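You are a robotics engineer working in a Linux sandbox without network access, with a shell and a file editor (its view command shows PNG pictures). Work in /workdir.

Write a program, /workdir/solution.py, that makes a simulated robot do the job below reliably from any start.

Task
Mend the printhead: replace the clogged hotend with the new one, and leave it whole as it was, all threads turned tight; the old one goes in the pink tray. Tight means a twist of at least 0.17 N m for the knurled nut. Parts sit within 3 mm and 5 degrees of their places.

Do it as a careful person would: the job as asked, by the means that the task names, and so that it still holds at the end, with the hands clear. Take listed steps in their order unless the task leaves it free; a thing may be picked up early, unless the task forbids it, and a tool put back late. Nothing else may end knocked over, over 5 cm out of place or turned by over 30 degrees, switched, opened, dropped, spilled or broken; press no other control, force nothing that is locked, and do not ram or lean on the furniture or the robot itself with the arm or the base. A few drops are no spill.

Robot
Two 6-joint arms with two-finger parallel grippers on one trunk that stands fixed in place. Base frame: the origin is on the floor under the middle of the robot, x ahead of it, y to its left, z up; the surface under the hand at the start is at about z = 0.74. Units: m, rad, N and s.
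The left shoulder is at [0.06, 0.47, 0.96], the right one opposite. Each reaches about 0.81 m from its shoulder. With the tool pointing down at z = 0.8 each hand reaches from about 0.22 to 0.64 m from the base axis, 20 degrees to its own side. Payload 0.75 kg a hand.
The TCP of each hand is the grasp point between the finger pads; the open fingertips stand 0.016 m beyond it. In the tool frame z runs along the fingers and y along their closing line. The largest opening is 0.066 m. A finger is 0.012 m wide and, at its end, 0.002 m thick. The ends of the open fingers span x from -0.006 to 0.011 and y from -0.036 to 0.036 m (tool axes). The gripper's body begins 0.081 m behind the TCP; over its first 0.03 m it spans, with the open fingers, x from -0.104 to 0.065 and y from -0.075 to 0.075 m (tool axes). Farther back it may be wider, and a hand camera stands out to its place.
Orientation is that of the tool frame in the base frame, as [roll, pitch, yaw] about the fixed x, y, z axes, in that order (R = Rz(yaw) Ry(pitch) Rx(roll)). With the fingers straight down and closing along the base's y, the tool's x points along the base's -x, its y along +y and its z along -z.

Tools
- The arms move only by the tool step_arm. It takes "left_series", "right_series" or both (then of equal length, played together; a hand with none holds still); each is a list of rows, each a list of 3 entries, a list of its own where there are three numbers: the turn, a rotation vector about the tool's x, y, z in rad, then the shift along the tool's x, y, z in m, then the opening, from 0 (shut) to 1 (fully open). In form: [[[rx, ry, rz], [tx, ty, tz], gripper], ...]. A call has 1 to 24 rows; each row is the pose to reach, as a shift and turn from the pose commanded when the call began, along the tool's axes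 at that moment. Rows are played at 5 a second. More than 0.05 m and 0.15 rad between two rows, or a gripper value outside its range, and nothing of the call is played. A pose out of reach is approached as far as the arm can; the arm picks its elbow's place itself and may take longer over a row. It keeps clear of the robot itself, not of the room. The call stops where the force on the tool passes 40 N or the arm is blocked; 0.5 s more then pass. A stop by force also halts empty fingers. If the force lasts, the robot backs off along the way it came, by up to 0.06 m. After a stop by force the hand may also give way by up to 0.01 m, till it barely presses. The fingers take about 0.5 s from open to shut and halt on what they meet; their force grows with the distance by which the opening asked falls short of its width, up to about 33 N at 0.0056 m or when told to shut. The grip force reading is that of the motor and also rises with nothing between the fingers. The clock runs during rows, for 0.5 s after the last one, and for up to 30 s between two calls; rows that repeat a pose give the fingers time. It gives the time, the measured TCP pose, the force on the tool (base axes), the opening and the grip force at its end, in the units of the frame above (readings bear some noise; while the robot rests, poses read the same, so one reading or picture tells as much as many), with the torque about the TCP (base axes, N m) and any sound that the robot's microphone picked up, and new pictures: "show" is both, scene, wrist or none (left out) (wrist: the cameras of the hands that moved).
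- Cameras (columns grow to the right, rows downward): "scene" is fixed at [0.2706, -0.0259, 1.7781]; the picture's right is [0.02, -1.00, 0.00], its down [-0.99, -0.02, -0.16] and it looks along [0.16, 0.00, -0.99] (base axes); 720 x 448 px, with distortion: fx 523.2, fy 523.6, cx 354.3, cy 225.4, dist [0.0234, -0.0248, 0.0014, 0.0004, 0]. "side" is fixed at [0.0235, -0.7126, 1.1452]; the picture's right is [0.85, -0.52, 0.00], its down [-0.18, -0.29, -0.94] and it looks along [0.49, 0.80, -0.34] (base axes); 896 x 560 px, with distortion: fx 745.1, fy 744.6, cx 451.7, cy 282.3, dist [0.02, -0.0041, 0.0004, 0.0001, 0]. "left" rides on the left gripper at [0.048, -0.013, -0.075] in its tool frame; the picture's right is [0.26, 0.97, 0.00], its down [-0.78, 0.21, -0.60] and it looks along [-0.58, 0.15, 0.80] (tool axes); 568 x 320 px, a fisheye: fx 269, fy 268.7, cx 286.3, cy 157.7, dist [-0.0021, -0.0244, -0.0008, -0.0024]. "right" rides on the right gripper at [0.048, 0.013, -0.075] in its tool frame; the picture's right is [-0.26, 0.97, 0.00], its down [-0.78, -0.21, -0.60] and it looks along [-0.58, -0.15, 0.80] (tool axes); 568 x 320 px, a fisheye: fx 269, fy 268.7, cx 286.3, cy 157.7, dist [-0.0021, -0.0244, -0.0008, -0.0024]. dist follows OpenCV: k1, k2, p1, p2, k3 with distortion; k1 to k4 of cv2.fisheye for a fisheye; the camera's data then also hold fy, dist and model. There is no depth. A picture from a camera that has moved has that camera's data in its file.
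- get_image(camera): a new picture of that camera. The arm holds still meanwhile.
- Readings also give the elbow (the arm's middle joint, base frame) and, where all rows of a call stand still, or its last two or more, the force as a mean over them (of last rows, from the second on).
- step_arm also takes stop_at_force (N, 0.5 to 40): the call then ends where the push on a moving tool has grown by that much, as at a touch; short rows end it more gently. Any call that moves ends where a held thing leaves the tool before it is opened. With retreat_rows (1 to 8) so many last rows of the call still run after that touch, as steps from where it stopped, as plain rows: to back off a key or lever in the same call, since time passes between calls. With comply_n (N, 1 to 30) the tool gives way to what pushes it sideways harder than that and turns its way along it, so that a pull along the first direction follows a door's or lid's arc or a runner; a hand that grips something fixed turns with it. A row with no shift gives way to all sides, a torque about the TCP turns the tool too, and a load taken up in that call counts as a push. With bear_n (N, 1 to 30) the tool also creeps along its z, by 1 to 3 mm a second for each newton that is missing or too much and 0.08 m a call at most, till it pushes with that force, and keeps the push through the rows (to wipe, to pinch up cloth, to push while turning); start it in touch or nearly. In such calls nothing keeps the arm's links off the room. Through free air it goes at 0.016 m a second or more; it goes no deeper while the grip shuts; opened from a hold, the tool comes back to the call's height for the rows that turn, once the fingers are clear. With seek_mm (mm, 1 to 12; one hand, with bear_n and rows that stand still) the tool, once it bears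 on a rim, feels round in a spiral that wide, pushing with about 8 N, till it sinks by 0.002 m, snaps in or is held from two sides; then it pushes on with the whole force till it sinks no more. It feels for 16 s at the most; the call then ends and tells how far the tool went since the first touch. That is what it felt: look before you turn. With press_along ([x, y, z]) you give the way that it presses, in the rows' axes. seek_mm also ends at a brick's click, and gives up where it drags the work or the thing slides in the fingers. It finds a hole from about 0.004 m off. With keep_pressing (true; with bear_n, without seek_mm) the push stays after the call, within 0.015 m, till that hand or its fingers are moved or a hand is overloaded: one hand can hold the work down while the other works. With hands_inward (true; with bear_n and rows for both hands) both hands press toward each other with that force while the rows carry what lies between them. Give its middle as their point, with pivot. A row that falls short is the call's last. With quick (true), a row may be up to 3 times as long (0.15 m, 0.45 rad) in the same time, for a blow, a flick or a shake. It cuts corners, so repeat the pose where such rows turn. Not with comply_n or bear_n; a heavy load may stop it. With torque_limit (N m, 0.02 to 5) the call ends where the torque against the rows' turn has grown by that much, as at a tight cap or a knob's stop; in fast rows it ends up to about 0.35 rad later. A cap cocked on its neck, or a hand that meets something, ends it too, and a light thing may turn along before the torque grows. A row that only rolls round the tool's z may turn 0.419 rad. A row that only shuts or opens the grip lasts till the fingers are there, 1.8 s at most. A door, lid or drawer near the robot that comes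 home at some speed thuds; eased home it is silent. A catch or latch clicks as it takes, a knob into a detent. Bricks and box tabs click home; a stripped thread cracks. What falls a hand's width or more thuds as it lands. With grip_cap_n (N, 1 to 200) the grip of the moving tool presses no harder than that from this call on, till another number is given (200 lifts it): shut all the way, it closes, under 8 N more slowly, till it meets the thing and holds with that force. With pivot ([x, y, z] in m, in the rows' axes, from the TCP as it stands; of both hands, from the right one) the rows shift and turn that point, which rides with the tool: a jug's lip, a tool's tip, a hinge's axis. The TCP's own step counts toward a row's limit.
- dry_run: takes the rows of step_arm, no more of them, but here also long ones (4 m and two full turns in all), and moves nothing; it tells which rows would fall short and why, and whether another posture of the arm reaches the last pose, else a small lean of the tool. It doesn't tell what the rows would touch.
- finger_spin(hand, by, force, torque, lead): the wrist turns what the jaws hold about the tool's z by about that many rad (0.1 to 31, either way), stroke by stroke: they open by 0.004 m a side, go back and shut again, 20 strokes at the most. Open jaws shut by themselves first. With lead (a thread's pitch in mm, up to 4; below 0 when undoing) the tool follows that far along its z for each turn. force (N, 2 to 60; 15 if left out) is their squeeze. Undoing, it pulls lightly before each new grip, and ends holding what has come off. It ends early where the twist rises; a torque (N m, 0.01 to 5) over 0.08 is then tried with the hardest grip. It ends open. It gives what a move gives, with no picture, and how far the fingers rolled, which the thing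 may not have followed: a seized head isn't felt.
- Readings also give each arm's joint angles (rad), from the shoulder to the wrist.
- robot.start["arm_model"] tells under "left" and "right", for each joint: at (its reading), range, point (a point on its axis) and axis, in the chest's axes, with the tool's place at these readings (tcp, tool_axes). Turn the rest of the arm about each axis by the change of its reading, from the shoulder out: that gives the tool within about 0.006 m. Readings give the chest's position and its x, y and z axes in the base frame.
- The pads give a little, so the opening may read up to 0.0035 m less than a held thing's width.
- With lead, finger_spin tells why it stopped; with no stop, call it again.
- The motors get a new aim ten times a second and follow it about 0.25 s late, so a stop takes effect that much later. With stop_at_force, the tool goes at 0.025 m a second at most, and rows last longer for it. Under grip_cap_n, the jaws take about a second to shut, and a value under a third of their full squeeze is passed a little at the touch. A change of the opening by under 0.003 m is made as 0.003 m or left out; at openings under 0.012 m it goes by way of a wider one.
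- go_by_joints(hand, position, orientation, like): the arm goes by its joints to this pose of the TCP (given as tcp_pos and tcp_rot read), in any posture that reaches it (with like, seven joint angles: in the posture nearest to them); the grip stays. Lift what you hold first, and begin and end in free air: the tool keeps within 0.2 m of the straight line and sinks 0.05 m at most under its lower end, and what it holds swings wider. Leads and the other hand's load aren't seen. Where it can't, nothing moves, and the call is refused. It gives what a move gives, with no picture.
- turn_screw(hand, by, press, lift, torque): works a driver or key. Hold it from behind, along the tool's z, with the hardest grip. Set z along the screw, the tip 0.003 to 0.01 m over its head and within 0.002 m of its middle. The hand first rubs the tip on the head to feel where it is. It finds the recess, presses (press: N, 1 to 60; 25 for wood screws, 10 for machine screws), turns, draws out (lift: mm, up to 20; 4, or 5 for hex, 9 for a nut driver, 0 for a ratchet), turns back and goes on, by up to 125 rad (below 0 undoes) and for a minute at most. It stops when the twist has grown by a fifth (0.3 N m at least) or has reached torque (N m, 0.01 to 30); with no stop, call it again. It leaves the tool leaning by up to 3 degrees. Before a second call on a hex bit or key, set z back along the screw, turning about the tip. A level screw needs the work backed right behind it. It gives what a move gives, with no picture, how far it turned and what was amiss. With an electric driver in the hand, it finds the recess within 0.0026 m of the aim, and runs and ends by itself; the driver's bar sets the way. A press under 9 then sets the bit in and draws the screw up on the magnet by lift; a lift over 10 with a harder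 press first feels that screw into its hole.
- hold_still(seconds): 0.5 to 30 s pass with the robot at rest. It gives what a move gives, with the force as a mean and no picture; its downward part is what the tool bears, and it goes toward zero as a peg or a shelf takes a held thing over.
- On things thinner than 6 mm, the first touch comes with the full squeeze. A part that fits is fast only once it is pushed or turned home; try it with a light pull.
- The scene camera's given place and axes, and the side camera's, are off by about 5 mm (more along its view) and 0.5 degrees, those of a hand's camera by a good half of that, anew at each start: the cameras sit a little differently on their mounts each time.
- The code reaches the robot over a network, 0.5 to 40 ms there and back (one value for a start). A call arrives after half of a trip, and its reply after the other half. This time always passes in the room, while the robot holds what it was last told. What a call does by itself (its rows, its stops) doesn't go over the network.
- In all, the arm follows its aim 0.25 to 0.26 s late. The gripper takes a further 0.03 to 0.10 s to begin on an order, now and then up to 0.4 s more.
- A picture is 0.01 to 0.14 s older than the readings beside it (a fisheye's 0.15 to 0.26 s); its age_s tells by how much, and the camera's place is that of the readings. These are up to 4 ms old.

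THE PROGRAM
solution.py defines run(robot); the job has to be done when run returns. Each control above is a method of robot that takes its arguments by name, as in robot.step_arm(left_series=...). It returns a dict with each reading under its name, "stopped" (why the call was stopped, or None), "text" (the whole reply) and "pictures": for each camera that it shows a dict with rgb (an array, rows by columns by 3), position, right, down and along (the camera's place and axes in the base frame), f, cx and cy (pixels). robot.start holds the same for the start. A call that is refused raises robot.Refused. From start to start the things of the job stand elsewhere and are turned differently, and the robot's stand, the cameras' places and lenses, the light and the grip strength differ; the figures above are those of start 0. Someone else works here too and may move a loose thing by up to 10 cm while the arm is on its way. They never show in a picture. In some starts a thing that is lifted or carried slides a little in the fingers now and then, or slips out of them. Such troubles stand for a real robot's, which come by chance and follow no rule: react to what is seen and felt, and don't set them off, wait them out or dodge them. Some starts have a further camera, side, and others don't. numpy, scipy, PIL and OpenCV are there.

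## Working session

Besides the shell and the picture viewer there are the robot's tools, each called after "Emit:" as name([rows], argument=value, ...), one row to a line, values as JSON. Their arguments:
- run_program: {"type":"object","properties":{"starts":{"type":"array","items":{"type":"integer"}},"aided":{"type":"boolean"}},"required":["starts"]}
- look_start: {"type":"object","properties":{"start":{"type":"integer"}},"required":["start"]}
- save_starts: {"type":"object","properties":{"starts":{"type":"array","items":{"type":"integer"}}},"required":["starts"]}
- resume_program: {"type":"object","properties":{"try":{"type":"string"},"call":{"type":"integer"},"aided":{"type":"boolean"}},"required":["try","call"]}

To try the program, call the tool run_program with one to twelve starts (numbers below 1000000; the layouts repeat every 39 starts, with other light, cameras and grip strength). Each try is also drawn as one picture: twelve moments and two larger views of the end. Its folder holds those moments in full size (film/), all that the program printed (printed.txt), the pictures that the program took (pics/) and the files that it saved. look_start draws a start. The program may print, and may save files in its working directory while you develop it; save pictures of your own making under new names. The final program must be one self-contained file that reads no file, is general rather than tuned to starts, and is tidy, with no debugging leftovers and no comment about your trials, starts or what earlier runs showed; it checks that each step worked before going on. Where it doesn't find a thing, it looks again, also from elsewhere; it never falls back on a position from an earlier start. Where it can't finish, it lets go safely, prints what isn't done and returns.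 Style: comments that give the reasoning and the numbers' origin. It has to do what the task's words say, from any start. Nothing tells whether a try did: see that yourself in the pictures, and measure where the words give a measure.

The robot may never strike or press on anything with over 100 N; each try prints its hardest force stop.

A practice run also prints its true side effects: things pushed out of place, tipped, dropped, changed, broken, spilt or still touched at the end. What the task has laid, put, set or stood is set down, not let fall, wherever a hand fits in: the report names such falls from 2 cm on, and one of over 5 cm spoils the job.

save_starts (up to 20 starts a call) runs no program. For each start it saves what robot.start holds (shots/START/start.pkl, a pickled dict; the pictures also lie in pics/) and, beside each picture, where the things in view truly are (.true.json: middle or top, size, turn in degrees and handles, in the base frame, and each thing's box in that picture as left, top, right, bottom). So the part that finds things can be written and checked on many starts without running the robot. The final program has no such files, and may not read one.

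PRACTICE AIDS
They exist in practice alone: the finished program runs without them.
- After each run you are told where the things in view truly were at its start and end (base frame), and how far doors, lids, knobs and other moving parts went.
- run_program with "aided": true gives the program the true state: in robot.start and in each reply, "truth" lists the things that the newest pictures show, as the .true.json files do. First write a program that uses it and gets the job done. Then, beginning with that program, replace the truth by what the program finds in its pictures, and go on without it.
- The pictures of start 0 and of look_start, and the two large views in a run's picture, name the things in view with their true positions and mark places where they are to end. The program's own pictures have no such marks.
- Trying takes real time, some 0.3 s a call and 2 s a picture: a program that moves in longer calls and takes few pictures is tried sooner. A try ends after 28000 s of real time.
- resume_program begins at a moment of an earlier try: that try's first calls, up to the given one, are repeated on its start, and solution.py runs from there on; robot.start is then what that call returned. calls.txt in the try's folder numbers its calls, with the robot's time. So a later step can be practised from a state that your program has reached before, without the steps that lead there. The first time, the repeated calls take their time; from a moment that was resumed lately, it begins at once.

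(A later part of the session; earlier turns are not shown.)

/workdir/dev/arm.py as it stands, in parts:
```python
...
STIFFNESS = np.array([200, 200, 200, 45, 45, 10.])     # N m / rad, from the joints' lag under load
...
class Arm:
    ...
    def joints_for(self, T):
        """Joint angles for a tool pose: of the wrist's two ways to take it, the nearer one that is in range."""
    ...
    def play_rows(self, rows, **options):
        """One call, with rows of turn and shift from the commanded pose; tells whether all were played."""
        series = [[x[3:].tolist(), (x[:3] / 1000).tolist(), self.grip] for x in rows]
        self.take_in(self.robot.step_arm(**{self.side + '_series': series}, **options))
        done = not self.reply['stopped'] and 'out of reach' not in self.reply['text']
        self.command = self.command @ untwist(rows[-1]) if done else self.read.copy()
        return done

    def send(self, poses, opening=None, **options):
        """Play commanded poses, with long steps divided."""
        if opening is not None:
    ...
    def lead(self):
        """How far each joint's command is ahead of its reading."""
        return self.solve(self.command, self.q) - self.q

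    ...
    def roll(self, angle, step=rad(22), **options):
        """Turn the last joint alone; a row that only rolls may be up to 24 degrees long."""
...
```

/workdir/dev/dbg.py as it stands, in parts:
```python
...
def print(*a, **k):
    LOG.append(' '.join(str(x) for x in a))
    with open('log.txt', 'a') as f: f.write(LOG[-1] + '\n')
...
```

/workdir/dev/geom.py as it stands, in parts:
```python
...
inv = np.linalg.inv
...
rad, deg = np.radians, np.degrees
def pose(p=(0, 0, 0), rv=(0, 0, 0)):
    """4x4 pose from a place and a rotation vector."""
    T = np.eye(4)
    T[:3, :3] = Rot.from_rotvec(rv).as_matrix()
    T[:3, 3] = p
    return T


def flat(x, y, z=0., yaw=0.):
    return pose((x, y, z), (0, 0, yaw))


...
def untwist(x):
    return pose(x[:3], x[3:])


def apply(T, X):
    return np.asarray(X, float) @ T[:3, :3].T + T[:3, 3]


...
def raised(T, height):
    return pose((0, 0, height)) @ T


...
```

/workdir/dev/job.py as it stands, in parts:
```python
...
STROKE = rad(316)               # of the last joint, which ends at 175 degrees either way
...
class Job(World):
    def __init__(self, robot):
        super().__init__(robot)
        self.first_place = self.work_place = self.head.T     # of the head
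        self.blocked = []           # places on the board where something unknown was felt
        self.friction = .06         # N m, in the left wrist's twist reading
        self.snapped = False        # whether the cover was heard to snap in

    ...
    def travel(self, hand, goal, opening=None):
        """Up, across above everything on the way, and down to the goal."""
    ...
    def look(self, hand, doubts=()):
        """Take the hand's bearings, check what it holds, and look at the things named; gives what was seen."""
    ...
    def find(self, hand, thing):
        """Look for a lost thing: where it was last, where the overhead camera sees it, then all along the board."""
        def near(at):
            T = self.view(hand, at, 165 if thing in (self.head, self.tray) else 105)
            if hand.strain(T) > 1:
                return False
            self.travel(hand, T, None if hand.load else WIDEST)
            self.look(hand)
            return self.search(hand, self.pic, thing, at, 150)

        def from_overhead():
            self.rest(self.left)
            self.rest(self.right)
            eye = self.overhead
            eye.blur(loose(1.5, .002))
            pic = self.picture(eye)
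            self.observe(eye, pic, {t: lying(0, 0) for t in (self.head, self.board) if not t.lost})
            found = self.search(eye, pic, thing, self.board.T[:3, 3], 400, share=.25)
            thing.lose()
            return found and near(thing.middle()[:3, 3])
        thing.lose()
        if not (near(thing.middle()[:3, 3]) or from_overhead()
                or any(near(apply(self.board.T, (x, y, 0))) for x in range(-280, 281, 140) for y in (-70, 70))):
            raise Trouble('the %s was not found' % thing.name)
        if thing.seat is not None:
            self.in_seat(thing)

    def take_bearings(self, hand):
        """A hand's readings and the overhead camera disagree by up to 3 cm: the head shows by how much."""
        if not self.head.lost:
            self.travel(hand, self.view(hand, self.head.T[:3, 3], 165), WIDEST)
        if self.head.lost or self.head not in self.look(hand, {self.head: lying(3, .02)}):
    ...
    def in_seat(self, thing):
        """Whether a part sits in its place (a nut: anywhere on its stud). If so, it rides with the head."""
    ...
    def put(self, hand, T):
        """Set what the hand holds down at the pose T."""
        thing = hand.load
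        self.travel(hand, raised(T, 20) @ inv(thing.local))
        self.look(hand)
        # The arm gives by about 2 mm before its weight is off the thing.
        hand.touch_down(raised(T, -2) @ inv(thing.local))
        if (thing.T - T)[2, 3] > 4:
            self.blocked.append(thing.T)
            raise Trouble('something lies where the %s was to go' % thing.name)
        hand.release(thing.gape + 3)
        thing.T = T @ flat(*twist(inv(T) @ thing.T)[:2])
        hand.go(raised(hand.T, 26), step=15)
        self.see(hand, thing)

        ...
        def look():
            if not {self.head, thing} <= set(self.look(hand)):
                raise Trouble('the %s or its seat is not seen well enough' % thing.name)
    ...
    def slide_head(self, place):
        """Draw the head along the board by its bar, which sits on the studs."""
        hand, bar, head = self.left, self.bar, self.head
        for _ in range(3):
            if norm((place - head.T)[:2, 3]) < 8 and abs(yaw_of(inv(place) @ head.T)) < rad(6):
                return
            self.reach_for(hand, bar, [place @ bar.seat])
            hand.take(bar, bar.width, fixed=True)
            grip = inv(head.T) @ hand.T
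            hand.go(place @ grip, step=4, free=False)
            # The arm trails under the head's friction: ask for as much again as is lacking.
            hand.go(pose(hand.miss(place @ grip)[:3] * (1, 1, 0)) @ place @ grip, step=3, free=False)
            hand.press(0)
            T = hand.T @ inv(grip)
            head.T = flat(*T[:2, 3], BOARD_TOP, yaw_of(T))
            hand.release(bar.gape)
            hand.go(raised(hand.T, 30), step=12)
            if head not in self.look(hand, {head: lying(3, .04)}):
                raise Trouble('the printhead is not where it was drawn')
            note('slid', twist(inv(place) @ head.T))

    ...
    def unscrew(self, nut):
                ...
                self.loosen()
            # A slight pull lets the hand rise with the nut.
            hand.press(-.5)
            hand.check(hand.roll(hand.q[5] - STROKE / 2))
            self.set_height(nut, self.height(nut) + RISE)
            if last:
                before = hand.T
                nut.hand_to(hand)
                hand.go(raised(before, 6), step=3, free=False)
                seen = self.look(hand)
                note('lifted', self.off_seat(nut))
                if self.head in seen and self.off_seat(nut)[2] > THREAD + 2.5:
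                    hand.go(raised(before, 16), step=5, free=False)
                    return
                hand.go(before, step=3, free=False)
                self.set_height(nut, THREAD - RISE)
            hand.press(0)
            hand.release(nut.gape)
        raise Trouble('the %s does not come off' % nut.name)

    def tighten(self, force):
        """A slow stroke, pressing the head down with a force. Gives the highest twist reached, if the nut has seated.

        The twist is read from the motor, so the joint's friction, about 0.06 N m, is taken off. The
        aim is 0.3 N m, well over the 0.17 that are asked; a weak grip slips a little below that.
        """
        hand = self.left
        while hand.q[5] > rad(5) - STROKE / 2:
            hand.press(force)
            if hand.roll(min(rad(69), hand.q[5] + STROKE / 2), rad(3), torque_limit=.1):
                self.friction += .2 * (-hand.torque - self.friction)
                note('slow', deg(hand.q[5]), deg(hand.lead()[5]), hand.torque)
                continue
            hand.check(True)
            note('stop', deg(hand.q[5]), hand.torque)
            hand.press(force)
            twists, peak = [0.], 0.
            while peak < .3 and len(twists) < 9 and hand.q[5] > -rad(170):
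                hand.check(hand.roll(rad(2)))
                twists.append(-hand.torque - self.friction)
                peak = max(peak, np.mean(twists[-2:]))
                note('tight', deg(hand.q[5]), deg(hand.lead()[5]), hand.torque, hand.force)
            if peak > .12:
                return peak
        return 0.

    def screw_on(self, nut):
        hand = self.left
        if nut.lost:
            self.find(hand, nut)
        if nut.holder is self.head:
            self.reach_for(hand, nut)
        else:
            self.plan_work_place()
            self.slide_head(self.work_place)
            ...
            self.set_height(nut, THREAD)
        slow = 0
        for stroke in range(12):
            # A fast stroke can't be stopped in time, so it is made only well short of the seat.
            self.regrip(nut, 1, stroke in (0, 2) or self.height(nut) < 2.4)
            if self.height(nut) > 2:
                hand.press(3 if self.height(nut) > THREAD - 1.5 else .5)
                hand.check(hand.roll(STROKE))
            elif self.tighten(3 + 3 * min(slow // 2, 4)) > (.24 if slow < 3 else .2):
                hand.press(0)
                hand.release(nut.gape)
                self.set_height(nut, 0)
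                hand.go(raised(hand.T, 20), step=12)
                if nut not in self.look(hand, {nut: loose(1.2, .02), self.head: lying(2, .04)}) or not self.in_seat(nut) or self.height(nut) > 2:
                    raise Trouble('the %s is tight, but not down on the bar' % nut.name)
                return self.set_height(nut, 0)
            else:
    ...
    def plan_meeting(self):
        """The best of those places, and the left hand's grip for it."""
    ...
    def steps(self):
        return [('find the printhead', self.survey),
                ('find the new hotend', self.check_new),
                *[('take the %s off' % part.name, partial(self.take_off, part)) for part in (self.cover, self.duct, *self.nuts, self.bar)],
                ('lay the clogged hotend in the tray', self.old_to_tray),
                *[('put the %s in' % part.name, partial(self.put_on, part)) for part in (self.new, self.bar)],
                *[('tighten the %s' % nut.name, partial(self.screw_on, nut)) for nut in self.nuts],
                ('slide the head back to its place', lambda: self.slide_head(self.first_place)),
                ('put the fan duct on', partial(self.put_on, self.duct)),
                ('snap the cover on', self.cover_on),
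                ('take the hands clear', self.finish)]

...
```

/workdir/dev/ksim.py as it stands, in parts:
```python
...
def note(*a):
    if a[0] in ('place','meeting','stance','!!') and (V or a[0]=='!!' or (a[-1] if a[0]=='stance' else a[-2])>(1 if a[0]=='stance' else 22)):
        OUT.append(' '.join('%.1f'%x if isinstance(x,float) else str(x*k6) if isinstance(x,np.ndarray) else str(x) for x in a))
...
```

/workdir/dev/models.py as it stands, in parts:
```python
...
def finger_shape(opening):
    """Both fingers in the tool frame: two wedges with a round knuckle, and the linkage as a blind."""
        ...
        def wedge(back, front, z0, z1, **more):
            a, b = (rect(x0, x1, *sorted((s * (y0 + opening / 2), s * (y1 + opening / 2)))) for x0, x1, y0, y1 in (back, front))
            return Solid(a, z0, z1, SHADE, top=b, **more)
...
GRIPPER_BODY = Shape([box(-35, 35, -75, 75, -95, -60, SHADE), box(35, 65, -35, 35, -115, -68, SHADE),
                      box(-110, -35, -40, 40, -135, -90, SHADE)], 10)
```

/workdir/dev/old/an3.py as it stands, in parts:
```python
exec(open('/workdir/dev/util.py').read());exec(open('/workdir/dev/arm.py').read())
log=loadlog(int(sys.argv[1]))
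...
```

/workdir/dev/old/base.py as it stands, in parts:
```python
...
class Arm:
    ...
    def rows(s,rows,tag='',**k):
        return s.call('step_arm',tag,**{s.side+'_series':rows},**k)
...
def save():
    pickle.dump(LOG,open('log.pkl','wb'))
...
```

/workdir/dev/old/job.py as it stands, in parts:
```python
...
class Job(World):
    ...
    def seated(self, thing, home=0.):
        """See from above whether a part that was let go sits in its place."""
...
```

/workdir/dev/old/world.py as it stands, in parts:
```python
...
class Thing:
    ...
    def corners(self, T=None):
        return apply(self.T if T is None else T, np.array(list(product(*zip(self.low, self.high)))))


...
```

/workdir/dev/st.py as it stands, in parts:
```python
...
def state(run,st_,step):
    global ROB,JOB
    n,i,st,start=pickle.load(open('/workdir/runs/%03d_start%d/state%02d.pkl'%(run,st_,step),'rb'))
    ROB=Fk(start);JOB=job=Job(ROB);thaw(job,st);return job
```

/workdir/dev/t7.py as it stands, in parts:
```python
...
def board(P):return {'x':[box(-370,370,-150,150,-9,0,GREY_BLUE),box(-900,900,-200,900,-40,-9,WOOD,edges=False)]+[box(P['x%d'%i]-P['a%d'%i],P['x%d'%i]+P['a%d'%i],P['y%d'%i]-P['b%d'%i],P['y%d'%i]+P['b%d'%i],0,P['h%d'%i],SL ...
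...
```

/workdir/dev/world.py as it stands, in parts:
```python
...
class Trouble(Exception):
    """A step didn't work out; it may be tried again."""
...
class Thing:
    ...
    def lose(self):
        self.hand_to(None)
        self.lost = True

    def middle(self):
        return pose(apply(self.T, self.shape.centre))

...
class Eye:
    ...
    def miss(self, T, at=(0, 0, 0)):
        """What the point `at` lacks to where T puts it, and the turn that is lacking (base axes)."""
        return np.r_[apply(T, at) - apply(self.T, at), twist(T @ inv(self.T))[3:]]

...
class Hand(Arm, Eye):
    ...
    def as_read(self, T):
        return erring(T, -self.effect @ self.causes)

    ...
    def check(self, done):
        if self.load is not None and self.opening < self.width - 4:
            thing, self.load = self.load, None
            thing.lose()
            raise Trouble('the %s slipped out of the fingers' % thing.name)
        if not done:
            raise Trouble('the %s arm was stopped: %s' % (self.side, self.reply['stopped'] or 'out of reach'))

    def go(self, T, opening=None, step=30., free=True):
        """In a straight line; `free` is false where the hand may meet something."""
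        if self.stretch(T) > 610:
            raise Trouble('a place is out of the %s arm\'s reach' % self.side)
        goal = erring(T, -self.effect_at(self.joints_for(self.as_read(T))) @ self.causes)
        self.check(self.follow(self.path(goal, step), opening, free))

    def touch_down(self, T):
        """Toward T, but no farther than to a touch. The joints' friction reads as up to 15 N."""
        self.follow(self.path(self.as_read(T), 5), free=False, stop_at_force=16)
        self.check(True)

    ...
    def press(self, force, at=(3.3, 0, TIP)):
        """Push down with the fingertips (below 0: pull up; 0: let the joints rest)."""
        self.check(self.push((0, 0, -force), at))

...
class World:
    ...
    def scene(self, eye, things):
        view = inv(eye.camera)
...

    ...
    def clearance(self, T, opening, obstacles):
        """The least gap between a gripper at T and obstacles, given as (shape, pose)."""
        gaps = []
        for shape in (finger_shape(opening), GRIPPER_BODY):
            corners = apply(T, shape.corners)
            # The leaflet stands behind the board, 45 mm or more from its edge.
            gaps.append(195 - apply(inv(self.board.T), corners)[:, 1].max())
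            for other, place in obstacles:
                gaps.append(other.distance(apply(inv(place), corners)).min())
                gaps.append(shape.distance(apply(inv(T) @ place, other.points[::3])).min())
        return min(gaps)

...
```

Emit:
run_program(starts=[31,0])

```text
start 31: the program crashed; ended at 167 s after 169 calls; force stops 0; side effects: none; picture: runs/031_start31/film.png
truly, at the start (base frame, m): printhead middle [0.401, -0.009, 0.781], turned -89.0 degrees; new hotend middle [0.407, 0.178, 0.762], turned 47.0 degrees; fan duct middle [0.353, -0.01, 0.801], turned -89.0 degrees; head cover middle [0.396, -0.009, 0.802], turned -89.0 degrees; clogged hotend middle [0.378, -0.01, 0.785], turned -89.0 degrees; pink tray top [0.321, -0.281, 0.753], turned -89.0 degrees; print head kit board middle [0.396, -0.009, 0.748], turned -89.0 degrees; scrap tray middle [0.321, -0.281, 0.759], turned -89.0 degrees; print head leaflet middle [0.721, 0.048, 0.873], turned -104.0 degrees
truly, at the end (base frame, m): printhead middle [0.477, -0.055, 0.781], turned -75.0 degrees; new hotend middle [0.407, 0.178, 0.762], turned 47.0 degrees; clamp bar middle [0.472, -0.057, 0.798], turned -75.0 degrees; fan duct middle [0.389, 0.291, 0.757], turned -89.0 degrees; knurled nut middle [0.463, -0.024, 0.81], turned -75.0 degrees; knurled nut middle [0.481, -0.09, 0.81], turned -75.0 degrees; head cover middle [0.309, 0.266, 0.773], turned -90.0 degrees; clogged hotend middle [0.455, -0.061, 0.785], turned -76.0 degrees; pink tray top [0.321, -0.281, 0.753], turned -89.0 degrees; print head kit board middle [0.396, -0.009, 0.748], turned -89.0 degrees; print head leaflet middle [0.721, 0.048, 0.873], turned -104.0 degrees; scrap tray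 middle [0.321, -0.281, 0.759], turned -89.0 degrees
Traceback (most recent call last):
  File "solution.py", line 1990, in run
    flush(job); pickle.dump(VIEWS, open('views.pkl', 'wb')); builtins.print([l for l in LOG if l.startswith('== ')][-1], '|', LOG[-1][-200:] if not LOG[-1].startswith('==') else '', '| troubles', sum('!!' in l for l in LOG))
                                                                            ~~~~~~~~~~~~~~~~~~~~~~~~~~~~~~~~~~~~~~~^^^^
IndexError: list index out of range

start 0: the program crashed; ended at 211 s after 193 calls; force stops 0; side effects: none; picture: runs/031_start0/film.png
truly, at the start (base frame, m): printhead middle [0.484, 0.057, 0.781], turned -91.0 degrees; new hotend middle [0.511, 0.248, 0.76], turned 171.0 degrees; clamp bar middle [0.479, 0.057, 0.798], turned -91.0 degrees; fan duct middle [0.436, 0.057, 0.801], turned -91.0 degrees; head cover middle [0.479, 0.057, 0.802], turned -91.0 degrees; clogged hotend middle [0.461, 0.057, 0.785], turned -91.0 degrees; pink tray top [0.394, -0.212, 0.753], turned -91.0 degrees; scrap tray middle [0.394, -0.212, 0.759], turned -91.0 degrees; print head kit board middle [0.479, 0.057, 0.748], turned -91.0 degrees
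truly, at the end (base frame, m): printhead middle [0.585, 0.03, 0.781], turned -77.0 degrees; new hotend middle [0.561, 0.263, 0.757], turned 131.0 degrees; clamp bar middle [0.58, 0.029, 0.798], turned -77.0 degrees; fan duct middle [0.383, 0.309, 0.757], turned -91.0 degrees; knurled nut middle [0.573, 0.062, 0.81], turned -81.0 degrees; knurled nut middle [0.588, -0.004, 0.81], turned -77.0 degrees; head cover middle [0.463, 0.245, 0.773], turned -91.0 degrees; clogged hotend middle [0.563, 0.024, 0.785], turned -77.0 degrees; pink tray top [0.394, -0.212, 0.753], turned -91.0 degrees; print head kit board middle [0.479, 0.057, 0.748], turned -91.0 degrees; print head leaflet middle [0.783, 0.17, 0.873], turned -86.0 degrees; scrap tray middle [0.394, -0.212, 0.759], turned -91.0 degrees
Traceback (most recent call last):
  File "solution.py", line 1990, in run
    flush(job); pickle.dump(VIEWS, open('views.pkl', 'wb')); builtins.print([l for l in LOG if l.startswith('== ')][-1], '|', LOG[-1][-200:] if not LOG[-1].startswith('==') else '', '| troubles', sum('!!' in l for l in LOG))
                                                                            ~~~~~~~~~~~~~~~~~~~~~~~~~~~~~~~~~~~~~~~^^^^
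IndexError: list index out of range
```

```bash
cd /workdir; sed -i "s/builtins.print(\[l for l in LOG if l.startswith('== ')\]\[-1\]/builtins.print((['-'] + [l for l in LOG if l.startswith('== ')])[-1]/" dev/dbg.py; grep -vE "^    [0-9]+ [lrs] " runs/031_start31/log.txt | cut -c1-900 | head -64;  for s in 31 0; do grep -E "^(way|go|push)|slid" runs/031_start$s/log.txt; done
```

```text
  0 mount left 0.83 [-0.2 -2.1 -4.6]
  0 mount right 0.91 [-0.3  0.3  1.7]
left 0 770 220 [(0, 'body')] 207
left 0 770 260 [(-100, 'joint')] 197
left hand would fall short: row 6, 7, 8, 9, 10, 11, 12, 13, 14, 15 (row 6: joint 2 at its end (1 is at the shoulder); short by 0.021 m and 0.017 rad; no clear posture reaches the last pose from here) ['stopped', 'text', 'left hand would fall short', 'pictures']
left 0 770 300 [(-100, 'joint')] 199
left 0 770 340 [(-80, 'joint')] 201
left 0 770 380 [(-60, 'joint')] 205
left 0 770 420 [(-20, 'joint')] 210
left 0 770 460 [(0, 'joint')] 213
left 0 860 220 [] 173
left 0 860 260 [(-100, 'joint')] 197
left 0 860 300 [(-80, 'joint')] 200
left 0 860 340 [(-60, 'joint')] 203
left 0 860 380 [(-40, 'joint')] 206
left 0 860 420 [] 190
left 0 860 460 [] 192
left 25 770 220 [(0, 'body')] 207
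left 25 770 260 [(-200, 'joint')] 182
left 25 770 300 [(-180, 'joint')] 186
left 25 770 340 [(-160, 'joint')] 188
left 25 770 380 [(-140, 'joint')] 191
left 25 770 420 [(-120, 'joint')] 194
left 25 770 460 [(-100, 'joint')] 199
left 25 860 220 [(-200, 'joint')] 182
left 25 860 260 [(-200, 'joint')] 182
left 25 860 300 [(-180, 'joint')] 186
left 25 860 340 [(-160, 'joint')] 188
left 25 860 380 [(-140, 'joint')] 191
left 25 860 420 [(-120, 'joint')] 193
left 25 860 460 [(-100, 'joint')] 199
right 0 770 220 [(0, 'body')] 208
right 0 770 260 [(100, 'joint')] 198
right hand would fall short: row 5, 6, 7, 8, 9, 10, 11, 12, 13, 14, 15 (row 5: the arm would meet the other arm; short by 0.023 m and 0.017 rad; no clear posture reaches the last pose from here) ['stopped', 'text', 'right hand would fall short', 'pictures']
right 0 770 300 [(80, 'other')] 194
right 0 770 340 [(60, 'other')] 197
right 0 770 380 [(60, 'joint')] 206
right 0 770 420 [(20, 'joint')] 212
right 0 770 460 [(0, 'joint')] 215
right 0 860 220 [(120, 'joint')] 195
right 0 860 260 [(80, 'other')] 192
right 0 860 300 [(20, 'other')] 201
right 0 860 340 [(20, 'other')] 203
right 0 860 380 [(40, 'other')] 199
right 0 860 420 [] 191
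right 0 860 460 [] 194
right 25 770 220 [(0, 'body')] 209
right 25 770 260 [(200, 'joint')] 183
right 25 770 300 [(180, 'joint')] 187
right 25 770 340 [(160, 'other')] 180
right 25 770 380 [(140, 'joint')] 191
right 25 770 420 [(120, 'joint')] 195
right 25 770 460 [(100, 'joint')] 200
right 25 860 220 [(200, 'joint')] 183
right 25 860 260 [(200, 'joint')] 183
right 25 860 300 [(180, 'other')] 180
right 25 860 340 [(100, 'other')] 191
right 25 860 380 [(80, 'other')] 192
right 25 860 420 [(100, 'other')] 191
right 25 860 460 [(100, 'joint')] 200
  3 found printhead 0.82 [396.1   7.2   0.   -0.   -0.  -88.8]
  4 found tray 0.69 [272.9 -80.3   0.    0.    0.  -89.9]
  4 slot new hotend 1
  4 found new hotend 0.46 [-199.3    6.2    0.     0.    -0.   135.3]
  81 slid [-0.6  1.6  0.  -0.  -0.   1.4]
way [ 60.8 -79.4   0. ] [-7.9  8.7  1.6] [ 51.4  39.1  80.6  11.4  49.4 135.6]
go 3 [ 0.4 -0.2 -0. ] [-13.8  15.7   6. ] [ 0.1  3.8 -5.3  3.4 -5.1  0.9] True
go 6 [ 0.4 -0.5 -0.2] [-17.3  22.6  10.7] [ -0.2   6.5 -10.1   7.9 -12.9  -0.2] True
  94 slid [-36.1 -25.8   0.   -0.   -0.    1.1]
way [ 60.6 -79.5   0. ] [ 0.5 -0.2  3.8] [ 51.4  39.   81.1  11.8  48.5 135. ]
push 4 [ 3.7 -3.5  1.2] [-0.7 -0.9  0.3] [ -3.2   4.9 -18.4] [ -0.4 -25.5 -11.8  11.7  -5.7  -3.3] True
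push 8 [ 11.4 -10.7   6.4] [-2.6 -2.7  1.3] [ -3.2   4.9 -18.5] [ -0.3 -25.8 -13.7  12.3  -5.8  -6.6] True
push 11 [ 21.2 -20.6  12.9] [-5.4 -5.   2.3] [  2.8  -3.2 -18.2] [  0.  -27.7 -16.8   7.9  -3.   -1.8] True
push 14 [ 34.  -33.2  25.2] [-8.7 -7.9  3.6] [ -1.7   1.6 -16.9] [ -0.8 -28.5 -11.6  14.6 -12.1  -8.5] True
push 17 [ 47.7 -45.9  37.9] [-12.5 -10.9   5.1] [ -0.9   1.6 -18.7] [  0.1 -30.8 -15.7  10.8 -12.   -6.2] True
push 20 [ 61.8 -59.1  54.4] [-16.7 -14.4   6.6] [ -2.2   2.8 -19.5] [ -0.6 -29.9 -18.6  12.7 -13.   -6.7] True
push 20 [ 75.3 -70.9  71.6] [-20.9 -17.4   8.3] [ -3.6   4.4 -17.7] [  0.1 -30.5 -16.3  12.5 -15.1 -10.5] True
push 20 [ 86.  -82.   90.3] [-25.1 -20.1   9.8] [ -2.6   1.3 -16.8] [ -0.3 -28.3 -17.4   4.6 -14.9  -4.1] True
  113 slid [-35.8 -25.9   0.   -0.   -0.    1.2]
  104 slid [ 0.9  0.7  0.  -0.   0.   0.6]
way [ 76.3 -64.6   0. ] [-3.8  4.3  4.3] [ 40.6  41.4  76.4  13.1  52.6 120.2]
go 3 [-0. -0.  0.] [-15.6  13.5   3.7] [-0.4  4.9 -7.5 -1.   1.4  3.5] True
go 6 [ 0.2 -0.2 -0.1] [-18.7  16.2   5.7] [-0.5  6.2 -9.4  0.3 -4.2  1.3] True
go 9 [ 0.8 -0.2  0.1] [-21.7  19.6   7.9] [ -0.1   5.4  -6.5   2.7 -16.2  -0.6] True
  117 slid [-24.1 -29.    0.    0.    0.    0.6]
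way [ 76.6 -64.2   0. ] [-4.8  4.4  2.5] [ 40.3  41.7  76.2  13.7  52.8 119.7]
push 4 [ 3.8 -2.2  1.2] [-0.6 -0.9  0.3] [ -5.8   4.8 -16.3] [ -1.  -25.9  -8.6   6.   -8.   -0.2] True
push 8 [10.5 -6.7  3.2] [-1.9 -2.7  1. ] [ -3.1   2.  -19.5] [ -1.9 -27.  -14.4   5.3  -5.5  -0.6] True
push 11 [ 24.1 -14.4  10.7] [-4.2 -5.9  2.1] [  5.2  -4.6 -18.9] [ -1.2 -28.7  -9.1   6.5  -5.8  -0.1] True
push 14 [ 39.  -23.   19.7] [-6.8 -9.3  3.5] [  2.1  -2.1 -19.9] [ -1.7 -30.5 -11.5   5.9  -8.5  -1.9] True
push 17 [ 57.8 -33.2  35.2] [-10.3 -13.4   5.2] [ -0.6  -1.4 -17.4] [ -0.8 -31.3  -7.4   3.2 -13.8   0.4] True
push 20 [ 77.7 -42.4  52.2] [-14.  -17.9   7.4] [  0.3  -1.1 -18. ] [ -1.  -31.8 -12.    5.3 -11.9  -3.8] True
push 20 [ 93.7 -48.6  65.8] [-17.1 -21.9   9.7] [ -0.2   0.9 -18.9] [ -1.6 -31.2 -18.6   8.6 -10.3  -9.4] True
push 20 [108.5 -54.3  82.6] [-20.3 -25.3  11.8] [ -4.8   3.9 -18.1] [ -0.8 -30.6 -12.8   5.3 -18.3  -7.7] True
  137 slid [-23.6 -29.    0.    0.    0.    0.5]
```

```bash
cd /workdir; for s in 20 0; do echo "## $s"; sed -n '/^== 10/,/^== 12/p' runs/030_start$s/log.txt | grep -E "^==|tight|stop |nut \[|insert|heard" | cut -c1-110; done; python3 -c "
from PIL import Image
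import glob
a=Image.open(glob.glob('/workdir/shots/31/pics/*scene.png')[0]);b=Image.open('/workdir/start0/pics/000_side.png').resize((717,448));c=Image.new('RGB',(1437,448));c.paste(a,(0,0));c.paste(b,(720,0));c.save('/workdir/v/a.png')"
```

```text
## 20
== 10 call 452 t 657 cpu 52: tighten the left nut
  469 insert 0 [-0.2 -0.5  5.6 -0.2  0.2 -0.1]
  470 inserted [-0.1 -0.4  6.3 -0.2 -1.3 -0.1]
  474 nut [-33.8  -0.   58.4] head [-12.9  -8.9   0.   -0.   -0.   -0.8]
  474 seat left nut [ 0.2 -0.   5.4  0.   0.   0. ]
  494 nut [-33.7   0.1  56.4] head [-13.5  -9.7   0.   -0.   -0.   -0.4]
  494 seat left nut [ 0.3  0.1  3.4 -0.  -0.   0. ]
  507 nut [-33.8   0.1  54.7] head [-13.3 -10.    0.   -0.   -0.   -0.2]
  507 seat left nut [ 0.2  0.1  1.7  0.  -0.   0. ]
  522 nut [-33.8   0.   53.9] head [-13.5 -10.2   0.   -0.   -0.   -0.2]
  522 seat left nut [ 0.2  0.   0.9 -0.   0.   0. ]
  540 nut [-33.7   0.1  53.1] head [-13.8 -10.4   0.   -0.   -0.   -0.2]
  540 seat left nut [ 0.3  0.1  0.1  0.   0.  -0. ]
  555 nut [-33.7   0.1  52.3] head [-13.8 -10.5   0.   -0.   -0.   -0.2]
  555 seat left nut [ 0.3  0.1 -0.7  0.   0.  -0. ]
  560 stop 155.38 0.22
  562 tight 155.59 -2.19 -0.07 [-0.3  0.5  8.3]
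  563 tight 154.90 -3.50 -0.23 [ 3.8 -4.6  9.1]
  564 tight 152.43 -3.03 -0.22 [ 1.  -2.   7.9]
  565 tight 150.09 -2.69 -0.18 [ 2.2 -2.1  9.3]
  566 tight 148.19 -2.79 -0.17 [ 2.6 -3.2  9.5]
  567 tight 146.16 -2.76 -0.16 [-2.1  2.9  7.6]
  568 tight 143.63 -2.23 -0.07 [-0.4  1.1  6.8]
  569 tight 142.01 -2.61 -0.13 [ 1.3 -0.5  8.4]
  573 nut [-33.5   0.2  52.7] head [-14.3 -10.7   0.   -0.   -0.   -0.2]
  573 seat left nut [ 0.5  0.2 -0.3  0.   0.   0. ]
  576 stop 156.43 0.25
  578 tight 157.18 -2.72 -0.08 [ 6.7 -6.5 15.8]
  579 tight 155.66 -3.21 -0.17 [ 3.4 -3.9 13.6]
  580 tight 153.62 -3.17 -0.20 [ 2.8 -3.4 12.2]
  581 tight 151.33 -2.88 -0.13 [-1.3  0.5 12. ]
  582 tight 149.28 -2.83 -0.13 [-0.1 -0.5 11.9]
  583 tight 147.23 -2.78 -0.14 [-1.1  1.3 10.8]
  584 tight 145.05 -2.60 -0.10 [-1.1  1.4 10.9]
  585 tight 143.07 -2.62 -0.08 [-0.6 -0.2 10.9]
  589 nut [-33.5   0.2  52.7] head [-14.4 -10.6   0.   -0.   -0.   -0.2]
  589 seat left nut [ 0.5  0.2 -0.3 -0.   0.   0. ]
  592 stop 156.23 0.24
  594 tight 156.76 -2.50 -0.06 [ 7.2 -9.4 14.6]
  595 tight 155.09 -2.83 -0.22 [ 1.7 -1.9 11.4]
  596 tight 153.33 -3.08 -0.20 [-5.   4.3 10.9]
  597 tight 151.11 -2.85 -0.16 [ 4.  -4.  12.8]
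  598 tight 148.48 -2.22 -0.13 [ 2.1 -3.6 10.9]
  599 tight 146.43 -2.17 -0.10 [-0.1 -0.2 11.9]
  600 tight 144.39 -2.14 -0.01 [ 0.   0.1 10.1]
  601 tight 142.67 -2.41 -0.11 [ 0.1  0.6 11.4]
  605 nut [-33.6   0.   52.5] head [-14.4 -10.8   0.   -0.   -0.   -0.2]
  605 seat left nut [ 0.4  0.  -0.5  0.  -0.   0. ]
  608 stop 155.27 0.26
  610 tight 155.67 -2.37 -0.08 [ 7.3 -8.4 17. ]
  611 tight 153.67 -2.38 -0.06 [ 7.6 -7.6 18.4]
  612 tight 152.03 -2.73 -0.18 [-1.5  1.3 15.1]
  613 tight 149.56 -2.26 -0.03 [ 0.2 -0.9 15.3]
  614 tight 147.51 -2.21 -0.07 [ 0.7 -1.2 15.4]
  615 tight 145.13 -1.83 -0.03 [ 0.4 -1.7 13.1]
  616 tight 143.08 -1.78 -0.01 [-4.4  2.9 12.6]
  617 tight 141.57 -2.28 -0.12 [ 0.3  0.  13.8]
  619 stop 137.12 0.16
  621 tight 137.66 -2.51 -0.15 [ 7.  -6.5 17.1]
  622 tight 136.38 -3.23 -0.29 [ 3.3 -3.6 16.2]
  623 tight 134.65 -3.50 -0.31 [-1.5  1.2 14.4]
  624 tight 132.34 -3.19 -0.28 [-0.3 -0.1 15.3]
  625 tight 130.48 -3.33 -0.35 [ 6.  -6.1 15.8]
  626 tight 128.22 -3.07 -0.31 [ 4.8 -5.1 16.1]
  627 tight 125.65 -2.50 -0.23 [ 1.7 -2.4 13.6]
  628 tight 123.32 -2.17 -0.14 [ 4.4 -3.2 12.5]
  632 seat left nut [ 0.2  0.2 -0.3  0.2  0.4  0. ]
   truth new hotend [ -0.2 -18.   36. ] -1/0; clamp bar [-1.3  0.1 49. ] -1/0; fan duct [-213.2  -11.9    8. ]
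== 11 call 632 t 941 cpu 58: tighten the right nut
  657 insert 0 [ 1.3  3.6 10.5  0.1 -0.2  0.2]
  666 insert 1 [ 0.5  0.8  5.1 -0.5  0.5  0.1]
  667 inserted [-0.   0.3  5.4 -1.3 -0.4  0.1]
  671 nut [34.4  0.1 58.8] head [-13.2 -10.9   0.   -0.   -0.   -0.2]
  671 seat right nut [ 0.4  0.1  5.8  0.  -0.   0. ]
  690 nut [34.4  0.3 57.3] head [-13.4 -10.9   0.   -0.   -0.   -0.1]
  690 seat right nut [ 0.4  0.3  4.3 -0.  -0.   0. ]
  713 nut [34.6  0.3 54.9] head [-13.4 -10.9   0.   -0.   -0.   -0.1]
  713 seat right nut [ 0.6  0.3  1.9 -0.  -0.   0. ]
  729 nut [34.6  0.4 54.3] head [-13.  -10.6   0.   -0.   -0.   -0.1]
  729 seat right nut [ 0.6  0.4  1.3 -0.  -0.   0. ]
  739 stop -115.18 0.02
  741 tight -116.92 -1.36 -0.22 [-0.6 -0.5  7.5]
  742 tight -118.45 -1.84 -0.24 [ 1.2 -1.3  7.9]
  743 tight -120.03 -2.26 -0.33 [  8.2 -11.   10.8]
  744 tight -121.97 -2.31 -0.33 [  8.7 -10.4  10.8]
  745 tight -123.88 -2.40 -0.36 [ 3.1 -3.5 10.2]
  749 seat right nut [-0.1  0.8  1.3 -0.7 -0.  -0. ]
   truth new hotend [ -0.2 -17.   36. ] 0/0; fan duct [-214.2  -11.8    8. ] 0/0; knurled nut [-33.3   0.7  61
== 12 call 749 t 1140 cpu 61: slide the head back to its place
## 0
== 10 call 387 t 577 cpu 57: tighten the left nut
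  406 insert 0 [-0.6 -0.7  5.7 -0.   0.2 -0. ]
  407 inserted [-0.1 -0.4  6.1  0.2 -0.8 -0.1]
  411 nut [-33.8   0.1  58.7] head [-28.6 -32.3  -0.    0.    0.    2.2]
  411 seat left nut [ 0.2  0.1  5.7 -0.   0.   0. ]
  425 nut [-33.7   0.1  56.6] head [-28.6 -32.4  -0.    0.    0.    2.2]
  425 seat left nut [ 0.3  0.1  3.6 -0.  -0.   0. ]
  438 nut [-33.7   0.3  54.7] head [-28.6 -32.5  -0.    0.    0.    2.3]
  438 seat left nut [ 0.3  0.3  1.7 -0.   0.   0. ]
  453 nut [-33.6   0.1  54. ] head [-28.3 -32.4  -0.    0.    0.    2.3]
  453 seat left nut [0.4 0.1 1.  0.  0.  0. ]
  468 nut [-33.6   0.   53.2] head [-28.2 -32.4  -0.    0.    0.    2.2]
  468 seat left nut [0.4 0.  0.2 0.  0.  0. ]
  479 stop -130.09 0.06
  481 tight -130.51 -1.92 -0.25 [ 6.  -5.4 13.4]
  482 tight -132.22 -2.21 -0.19 [ 9.6 -7.5 13.3]
  483 tight -134.68 -1.75 -0.18 [10.  -8.8 12.8]
  484 tight -136.35 -2.08 -0.18 [-1.8  1.8  9.9]
  485 tight -139.05 -1.39 -0.11 [ 5.3 -5.6 11.6]
  486 tight -140.31 -2.13 -0.22 [-2.6  2.6  8.9]
  487 tight -142.49 -1.95 -0.27 [ 6.  -5.9 12.6]
  488 tight -144.24 -2.20 -0.25 [ 1.7 -2.9  9.4]
  492 nut [-33.5   0.4  52.8] head [-29.2 -33.3  -0.    0.    0.    2.6]
  492 seat left nut [ 0.5  0.4 -0.2 -0.  -0.   0. ]
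  496 stop 153.96 0.19
  498 tight 153.85 -2.23 -0.07 [-6.   5.5  9.1]
  499 tight 152.88 -3.26 -0.29 [ 4.9 -6.  11.8]
  500 tight 151.31 -3.69 -0.32 [ 4.8 -5.6 12. ]
  501 tight 149.53 -3.91 -0.36 [ 1.8 -1.9 10.3]
  502 tight 147.35 -3.73 -0.37 [ 1.9 -1.6 11.3]
  503 tight 145.73 -4.12 -0.35 [ 0.7 -1.5 11.9]
  504 tight 144.01 -4.40 -0.45 [ 1.3 -3.2 12.8]
  508 seat left nut [ 0.4  0.6  0.1 -0.4  0.  -0. ]
   truth clamp bar [-1.1 -1.  49. ] 0/0; fan duct [-220.1  -55.2    8. ] -2/0; knurled nut [-34.1  -0.4  61. ]
== 11 call 508 t 817 cpu 61: tighten the right nut
  529 insert 0 [ 0.3  0.4  8.1 -0.3  0.1  0.2]
  535 insert 1 [ 1.   0.   4.2 -0.2 -0.   0.1]
  536 inserted [0.9 0.1 4.6 0.8 0.4 0.1]
  540 nut [34.1  0.8 59.3] head [-30.9 -33.8  -0.    0.    0.    2.8]
  540 seat right nut [ 0.1  0.8  6.3  0.   0.  -0. ]
  559 nut [34.5  0.3 57.5] head [-30.4 -34.1  -0.    0.    0.    2.5]
  559 seat right nut [ 0.5  0.3  4.5  0.  -0.  -0. ]
  584 nut [34.4  0.4 54.8] head [-29.9 -33.9  -0.    0.    0.    2.5]
  584 seat right nut [ 0.4  0.4  1.8  0.  -0.  -0. ]
  600 nut [34.5  0.5 54.1] head [-29.2 -33.7  -0.    0.    0.    2.5]
  600 seat right nut [ 0.5  0.5  1.1  0.  -0.   0. ]
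  613 stop -135.67 0.09
  615 tight -136.59 -2.32 -0.22 [ 8.3 -7.7 10.6]
  616 tight -138.52 -2.39 -0.24 [ 5.9 -7.8 10.8]
  617 tight -140.85 -2.06 -0.17 [ 12.4 -13.3  10.2]
  618 tight -143.15 -1.76 -0.12 [ 11.3 -12.6   9.8]
  619 tight -145.09 -1.82 -0.15 [ 5.3 -6.9  8.2]
  620 tight -147.26 -1.66 -0.12 [ 5.8 -6.2  8.2]
  621 tight -148.92 -2.00 -0.22 [ 5.1 -6.3  8.8]
  622 tight -150.44 -2.47 -0.21 [ 5.7 -5.5  7.7]
  626 nut [34.5  0.4 53.2] head [-29.  -33.9  -0.    0.    0.    2.3]
  626 seat right nut [0.5 0.4 0.2 0.  0.  0. ]
  631 stop 151.43 0.06
  633 tight 150.19 -2.01 -0.17 [-1.7  1.8 10.3]
  634 tight 148.16 -1.98 -0.22 [-7.   7.7  9.6]
  635 tight 146.54 -2.36 -0.32 [ 5.6 -5.1 13.2]
  636 tight 144.66 -2.48 -0.35 [ 6.  -6.5 13.1]
  637 tight 142.95 -2.77 -0.36 [ 10.1 -12.8  13.5]
  638 tight 140.87 -2.69 -0.35 [-7.7  7.7 10.6]
  639 tight 138.98 -2.80 -0.44 [ 6.2 -6.3 13. ]
  643 seat right nut [ 0.2  0.  -0.1 -0.1 -0.2  0. ]
   truth new hotend [ -0.4 -19.   36. ] -1/0; knurled nut [33.9 -0.6 61. ] -39/0; clogged hotend [299.9 -58.2 
== 12 call 643 t 1043 cpu 67: slide the head back to its place
```

View /workdir/v/a.png

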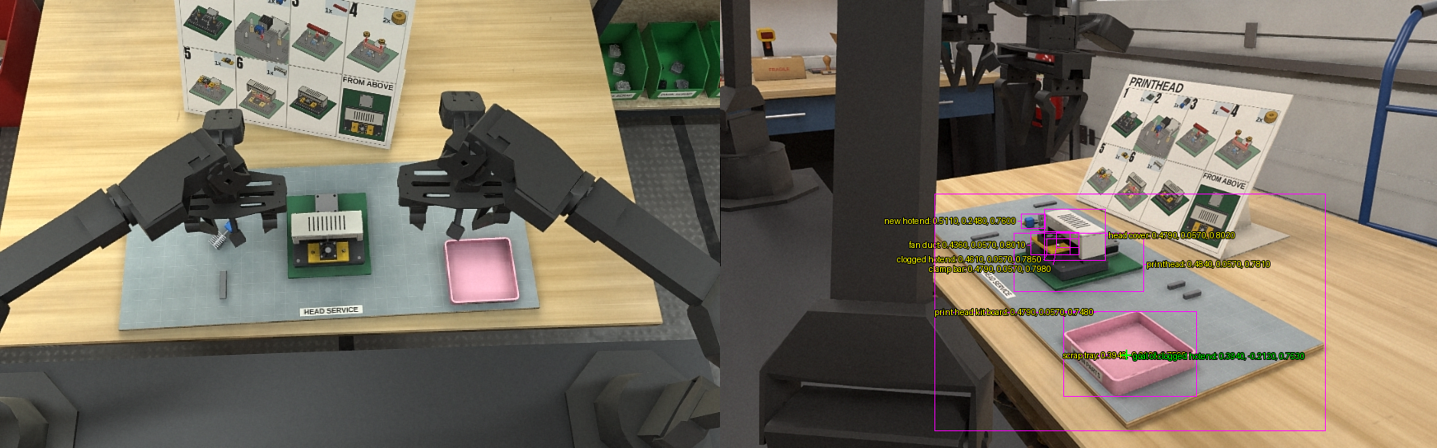

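```bash
cd /workdir; dev/build ""; cat dev/st.py; grep -n "GRIPPER_BODY =" -A6 dev/models.py; grep -n "def finger_shape" -B2 -A22 dev/models.py; cat > /tmp/t.py <<'E'
import sys;sys.argv=['x']
exec(open('/workdir/dev/st.py').read())
W=state(30,31,7)
T,grip=W.plan_meeting()
G=W.left.as_read(T@grip);print(G,deg(W.left.joints_for(G)))
for s in (finger_shape(29.),GRIPPER_BODY):
    c=apply(G,s.corners);print(c[np.argsort(c[:,0])[:6]])
E
python3 /tmp/t.py 2>&1 | tail -22
```

```text
# load a saved state offline
import sys,pickle,glob
exec(open('/workdir/solution.py').read())
import builtins;print=builtins.print
class Fk:
    def __init__(s,start):s.start=start;s.Refused=Exception;s.n=0
def state(run,st_,step):
    global ROB,JOB
    n,i,st,start=pickle.load(open('/workdir/runs/%03d_start%d/state%02d.pkl'%(run,st_,step),'rb'))
    ROB=Fk(start);JOB=job=Job(ROB);thaw(job,st);return job
118:GRIPPER_BODY = Shape([box(-35, 35, -75, 75, -95, -60, SHADE), box(35, 65, -35, 35, -115, -68, SHADE),
119-                      box(-110, -35, -40, 40, -135, -90, SHADE)], 10)
99-
100-@lru_cache(None)
101:def finger_shape(opening):
102-    """Both fingers in the tool frame: two wedges with a round knuckle, and the linkage as a blind."""
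103-    solids = []
104-    for s in SIDES:
105-        def wedge(back, front, z0, z1, **more):
106-            a, b = (rect(x0, x1, *sorted((s * (y0 + opening / 2), s * (y1 + opening / 2)))) for x0, x1, y0, y1 in (back, front))
107-            return Solid(a, z0, z1, SHADE, top=b, **more)
108-        solids += [wedge((-20.3, 19.3, 5.45, 24.6), (-1.6, 8.3, .47, 1.95), -38, TIP),
109-                   wedge((-31.4, 0, 8.4, 22), (-20.3, 0, 5.45, 22), -70, -38),
110-                   Solid(ring(19.2, 50.7, 8.64, 18), *sorted((s * 6.5, s * 26)), SHADE,
111-                         place=pose((0, s * opening / 2, 0), (-np.pi / 2, 0, 0))),
112-                   wedge((-32, 36, 10, 27), (-18, 16, 6, 24), -85, -36, edges=False),
113-                   wedge((10, 38, 9, 27), (10, 26.8, 6.5, 26), -85, -50.7, edges=False)]
114-    return Shape(solids)
115-
116-
117-# The gripper's rail, its camera, and the paddle on the side away from the camera.
118-GRIPPER_BODY = Shape([box(-35, 35, -75, 75, -95, -60, SHADE), box(35, 65, -35, 35, -115, -68, SHADE),
119-                      box(-110, -35, -40, 40, -135, -90, SHADE)], 10)
  0 mount left 0.83 [-0.2 -2.1 -4.6]
  0 mount right 0.91 [-0.3  0.3  1.7]
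  0 meeting 8.35 [ 99.3 -84.6   0.   -0.    0.  -31. ]
[[   0.8   -0.5    0.4  299.3]
 [  -0.5   -0.9   -0.2 -103.4]
 [   0.5   -0.    -0.9  769.8]
 [   0.     0.     0.     1. ]] [  73.3   55.8   60.5  -26.7   46.  -122.7]
[[ 219.2 -104.3  829.4]
 [ 228.   -89.8  829.7]
 [ 228.3 -103.7  816.5]
 [ 235.4  -92.1  816.7]
 [ 248.3 -118.5  793.3]
 [ 249.6 -116.3  793.4]]
[[ 141.1  -55.   837.3]
 [ 159.4  -65.4  797.5]
 [ 182.8   13.3  838.6]
 [ 195.4 -129.1  836.3]
 [ 197.4  -90.   872.2]
 [ 201.1    2.9  798.8]]
```

```bash
cd /workdir; python3 - <<'E'
import re
def sub(f,a,b,n=1):
    s=open(f).read(); assert s.count(a)>=1,(f,a); assert n==0 or s.count(a)==n,(f,a,s.count(a)); open(f,'w').write(s.replace(a,b))
sub('dev/world.py',"""            gaps.append(195 - apply(inv(self.board.T), corners)[:, 1].max())
""","""            gaps.append(195 - apply(inv(self.board.T), corners)[:, 1].max())
            # The robot keeps off its own base plate, which lies before the table's edge.
            gaps.append((corners[:, ::2] - (190, 830)).max(1).min())
""")
sub('dev/arm.py',"""        self.command = self.command @ untwist(rows[-1]) if done else self.read.copy()
""","""        self.command = self.command @ untwist(rows[-1]) if done else self.read.copy()
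        if not done and 'torque_limit' in options:
            # The joint runs on a little past the stop; its twist shows where the command was left.
            self.command = self.read @ flat(0, 0, 0, -self.torque / STIFFNESS[5])
""")
sub('dev/job.py',"""        thing = hand.load
        self.travel(hand, raised(T, 20) @ inv(thing.local))
        self.look(hand)
        # The arm gives by about 2 mm before its weight is off the thing.
        hand.touch_down(raised(T, -2) @ inv(thing.local))
        if (thing.T - T)[2, 3] > 4:
            self.blocked.append(thing.T)
            raise Trouble('something lies where the %s was to go' % thing.name)
""","""        thing = hand.load
        # If this goes wrong, the next try is made elsewhere.
        self.blocked.append(T)
        self.travel(hand, raised(T, 20) @ inv(thing.local))
        self.look(hand)
        # The arm gives by about 2 mm before its weight is off the thing.
        hand.touch_down(raised(T, -2) @ inv(thing.local))
        if (thing.T - T)[2, 3] > 4:
            raise Trouble('something lies where the %s was to go' % thing.name)
        self.blocked.pop()
""")
sub('dev/job.py',"# places on the board where something unknown was felt","# places on the board where setting something down has failed")
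sub('dev/job.py',"""            hand.go(place @ grip, step=4, free=False)
            # The arm trails under the head's friction: ask for as much again as is lacking.
            hand.go(pose(hand.miss(place @ grip)[:3] * (1, 1, 0)) @ place @ grip, step=3, free=False)
            hand.press(0)
""","""            # Pushed outward, the soft arm also bears down, and the head would wedge. Aiming 14 mm
            # too high takes most of its weight instead, if a nut holds the bar.
            lift = 14 * any(nut.holder is head for nut in self.nuts)
            hand.go(raised(hand.T, lift), step=4, free=False)
            goal = raised(place @ grip, lift)
            hand.go(goal, step=4, free=False)
            # The arm trails under the head's friction: ask for as much again as is lacking.
            hand.go(pose(hand.miss(goal)[:3] * (1, 1, 0)) @ goal, step=3, free=False)
            note('carried', hand.miss(place @ grip), hand.force)
            hand.go(pose(-hand.miss(goal)[:3] * (1, 1, 0)) @ place @ grip, step=3, free=False)
            hand.press(0)
""")
sub('dev/job.py',"""                hand.go(raised(before, 6), step=3, free=False)
""","""                hand.go(raised(before, 10), step=3, free=False)
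""")
sub('dev/job.py',"hand.go(raised(before, 16), step=5, free=False)","hand.go(raised(before, 18), step=5, free=False)")
s=open('dev/job.py').read()
a=s.index("    def tighten(self, force):");b=s.index("    def screw_on(self, nut):")
s=s[:a]+'''    def tighten(self, force):
        """A slow stroke, pressing the head down with a force. Gives the highest twist reached, if the nut has seated."""
        hand = self.left
        while hand.q[5] > rad(5) - STROKE / 2:
            hand.press(force)
            if hand.roll(min(rad(69), hand.q[5] + STROKE / 2), rad(3), torque_limit=.1):
                self.friction += .2 * (-hand.torque - self.friction)
                note('slow', deg(hand.q[5]), deg(hand.lead()[5]), hand.torque)
                continue
            hand.check(True)
            note('stop', deg(hand.q[5]), hand.torque)
            hand.press(force)
            peak = self.wind_up()
            if peak > .09:
                return peak
        return 0.

    def wind_up(self):
        """Turn a nut on in small steps, up to a twist of 0.28 N m, well over the 0.17 that are asked.

        The motor's twist is noisy, but the joint's lag is not: the readings give the level and the
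        lag the course. The joint's own friction is taken off. Where the pads slip, the twist rises
        and falls with the knurl, about every 23 degrees, so two such periods are tried.
        """
        hand, lags, readings, peak = self.left, [], [], 0.
        while peak < .28 and len(lags) < (24 if peak > .09 else 6) and hand.q[5] > -rad(170):
            hand.check(hand.roll(rad(2)))
            lags.append(-hand.lead()[5] * STIFFNESS[5])
            readings.append(-hand.torque - self.friction)
            peak = max(lags) - np.mean(lags) + np.mean(readings) - .03 / np.sqrt(len(lags))
            note('tight', deg(hand.q[5]), deg(hand.lead()[5]), hand.torque, peak, hand.force)
        return peak

'''+s[b:]
s=s.replace("> (.24 if slow < 3 else .2):","> (.22 if slow < 4 else .19):")
s=s.replace("""                ('slide the head back to its place', lambda: self.slide_head(self.first_place)),""","""                ('slide the head back to its place', lambda: self.slide_head(self.first_place)),""")
open('dev/job.py','w').write(s)
E
grep -n "Refused" dev/job.py
```

```text
750:            except (Trouble, self.left.robot.Refused) as error:
757:            with suppress(Trouble, self.left.robot.Refused):
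768:        except (Trouble, robot.Refused) as trouble:
```

```bash
cd /workdir; python3 - <<'E'
def sub(f,a,b,n=1):
    s=open(f).read(); assert s.count(a)>=1,(f,a); assert n==0 or s.count(a)==n,(f,a,s.count(a)); open(f,'w').write(s.replace(a,b))
sub('dev/job.py',"""            except (Trouble, self.left.robot.Refused) as error:
                trouble = error
                note('!!', trouble)
""","""            except Exception as error:      # also a refused call, or a fit that fails on an odd picture
                trouble = error
                note('!!', trouble, '' if isinstance(error, Trouble) else traceback.format_exc())
""")
sub('dev/job.py',"with suppress(Trouble, self.left.robot.Refused):","with suppress(Exception):")
sub('dev/job.py',"except (Trouble, robot.Refused) as trouble:","except Exception as trouble:")
sub('dev/job.py',"""        thing.lose()
        if not (near(thing.middle()[:3, 3]) or from_overhead()""","""        before = thing.T
        thing.lose()
        if not (near(thing.middle()[:3, 3]) or from_overhead()""")
sub('dev/job.py',"""        if thing.seat is not None:
            self.in_seat(thing)

""","""        if thing.seat is not None:
            self.in_seat(thing)
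        elif thing is self.head:
            # Where someone else has put it is its place from now on.
            self.first_place = thing.T @ inv(before) @ self.first_place

""")
E
dev/build ""
```

```text
(no output)
```

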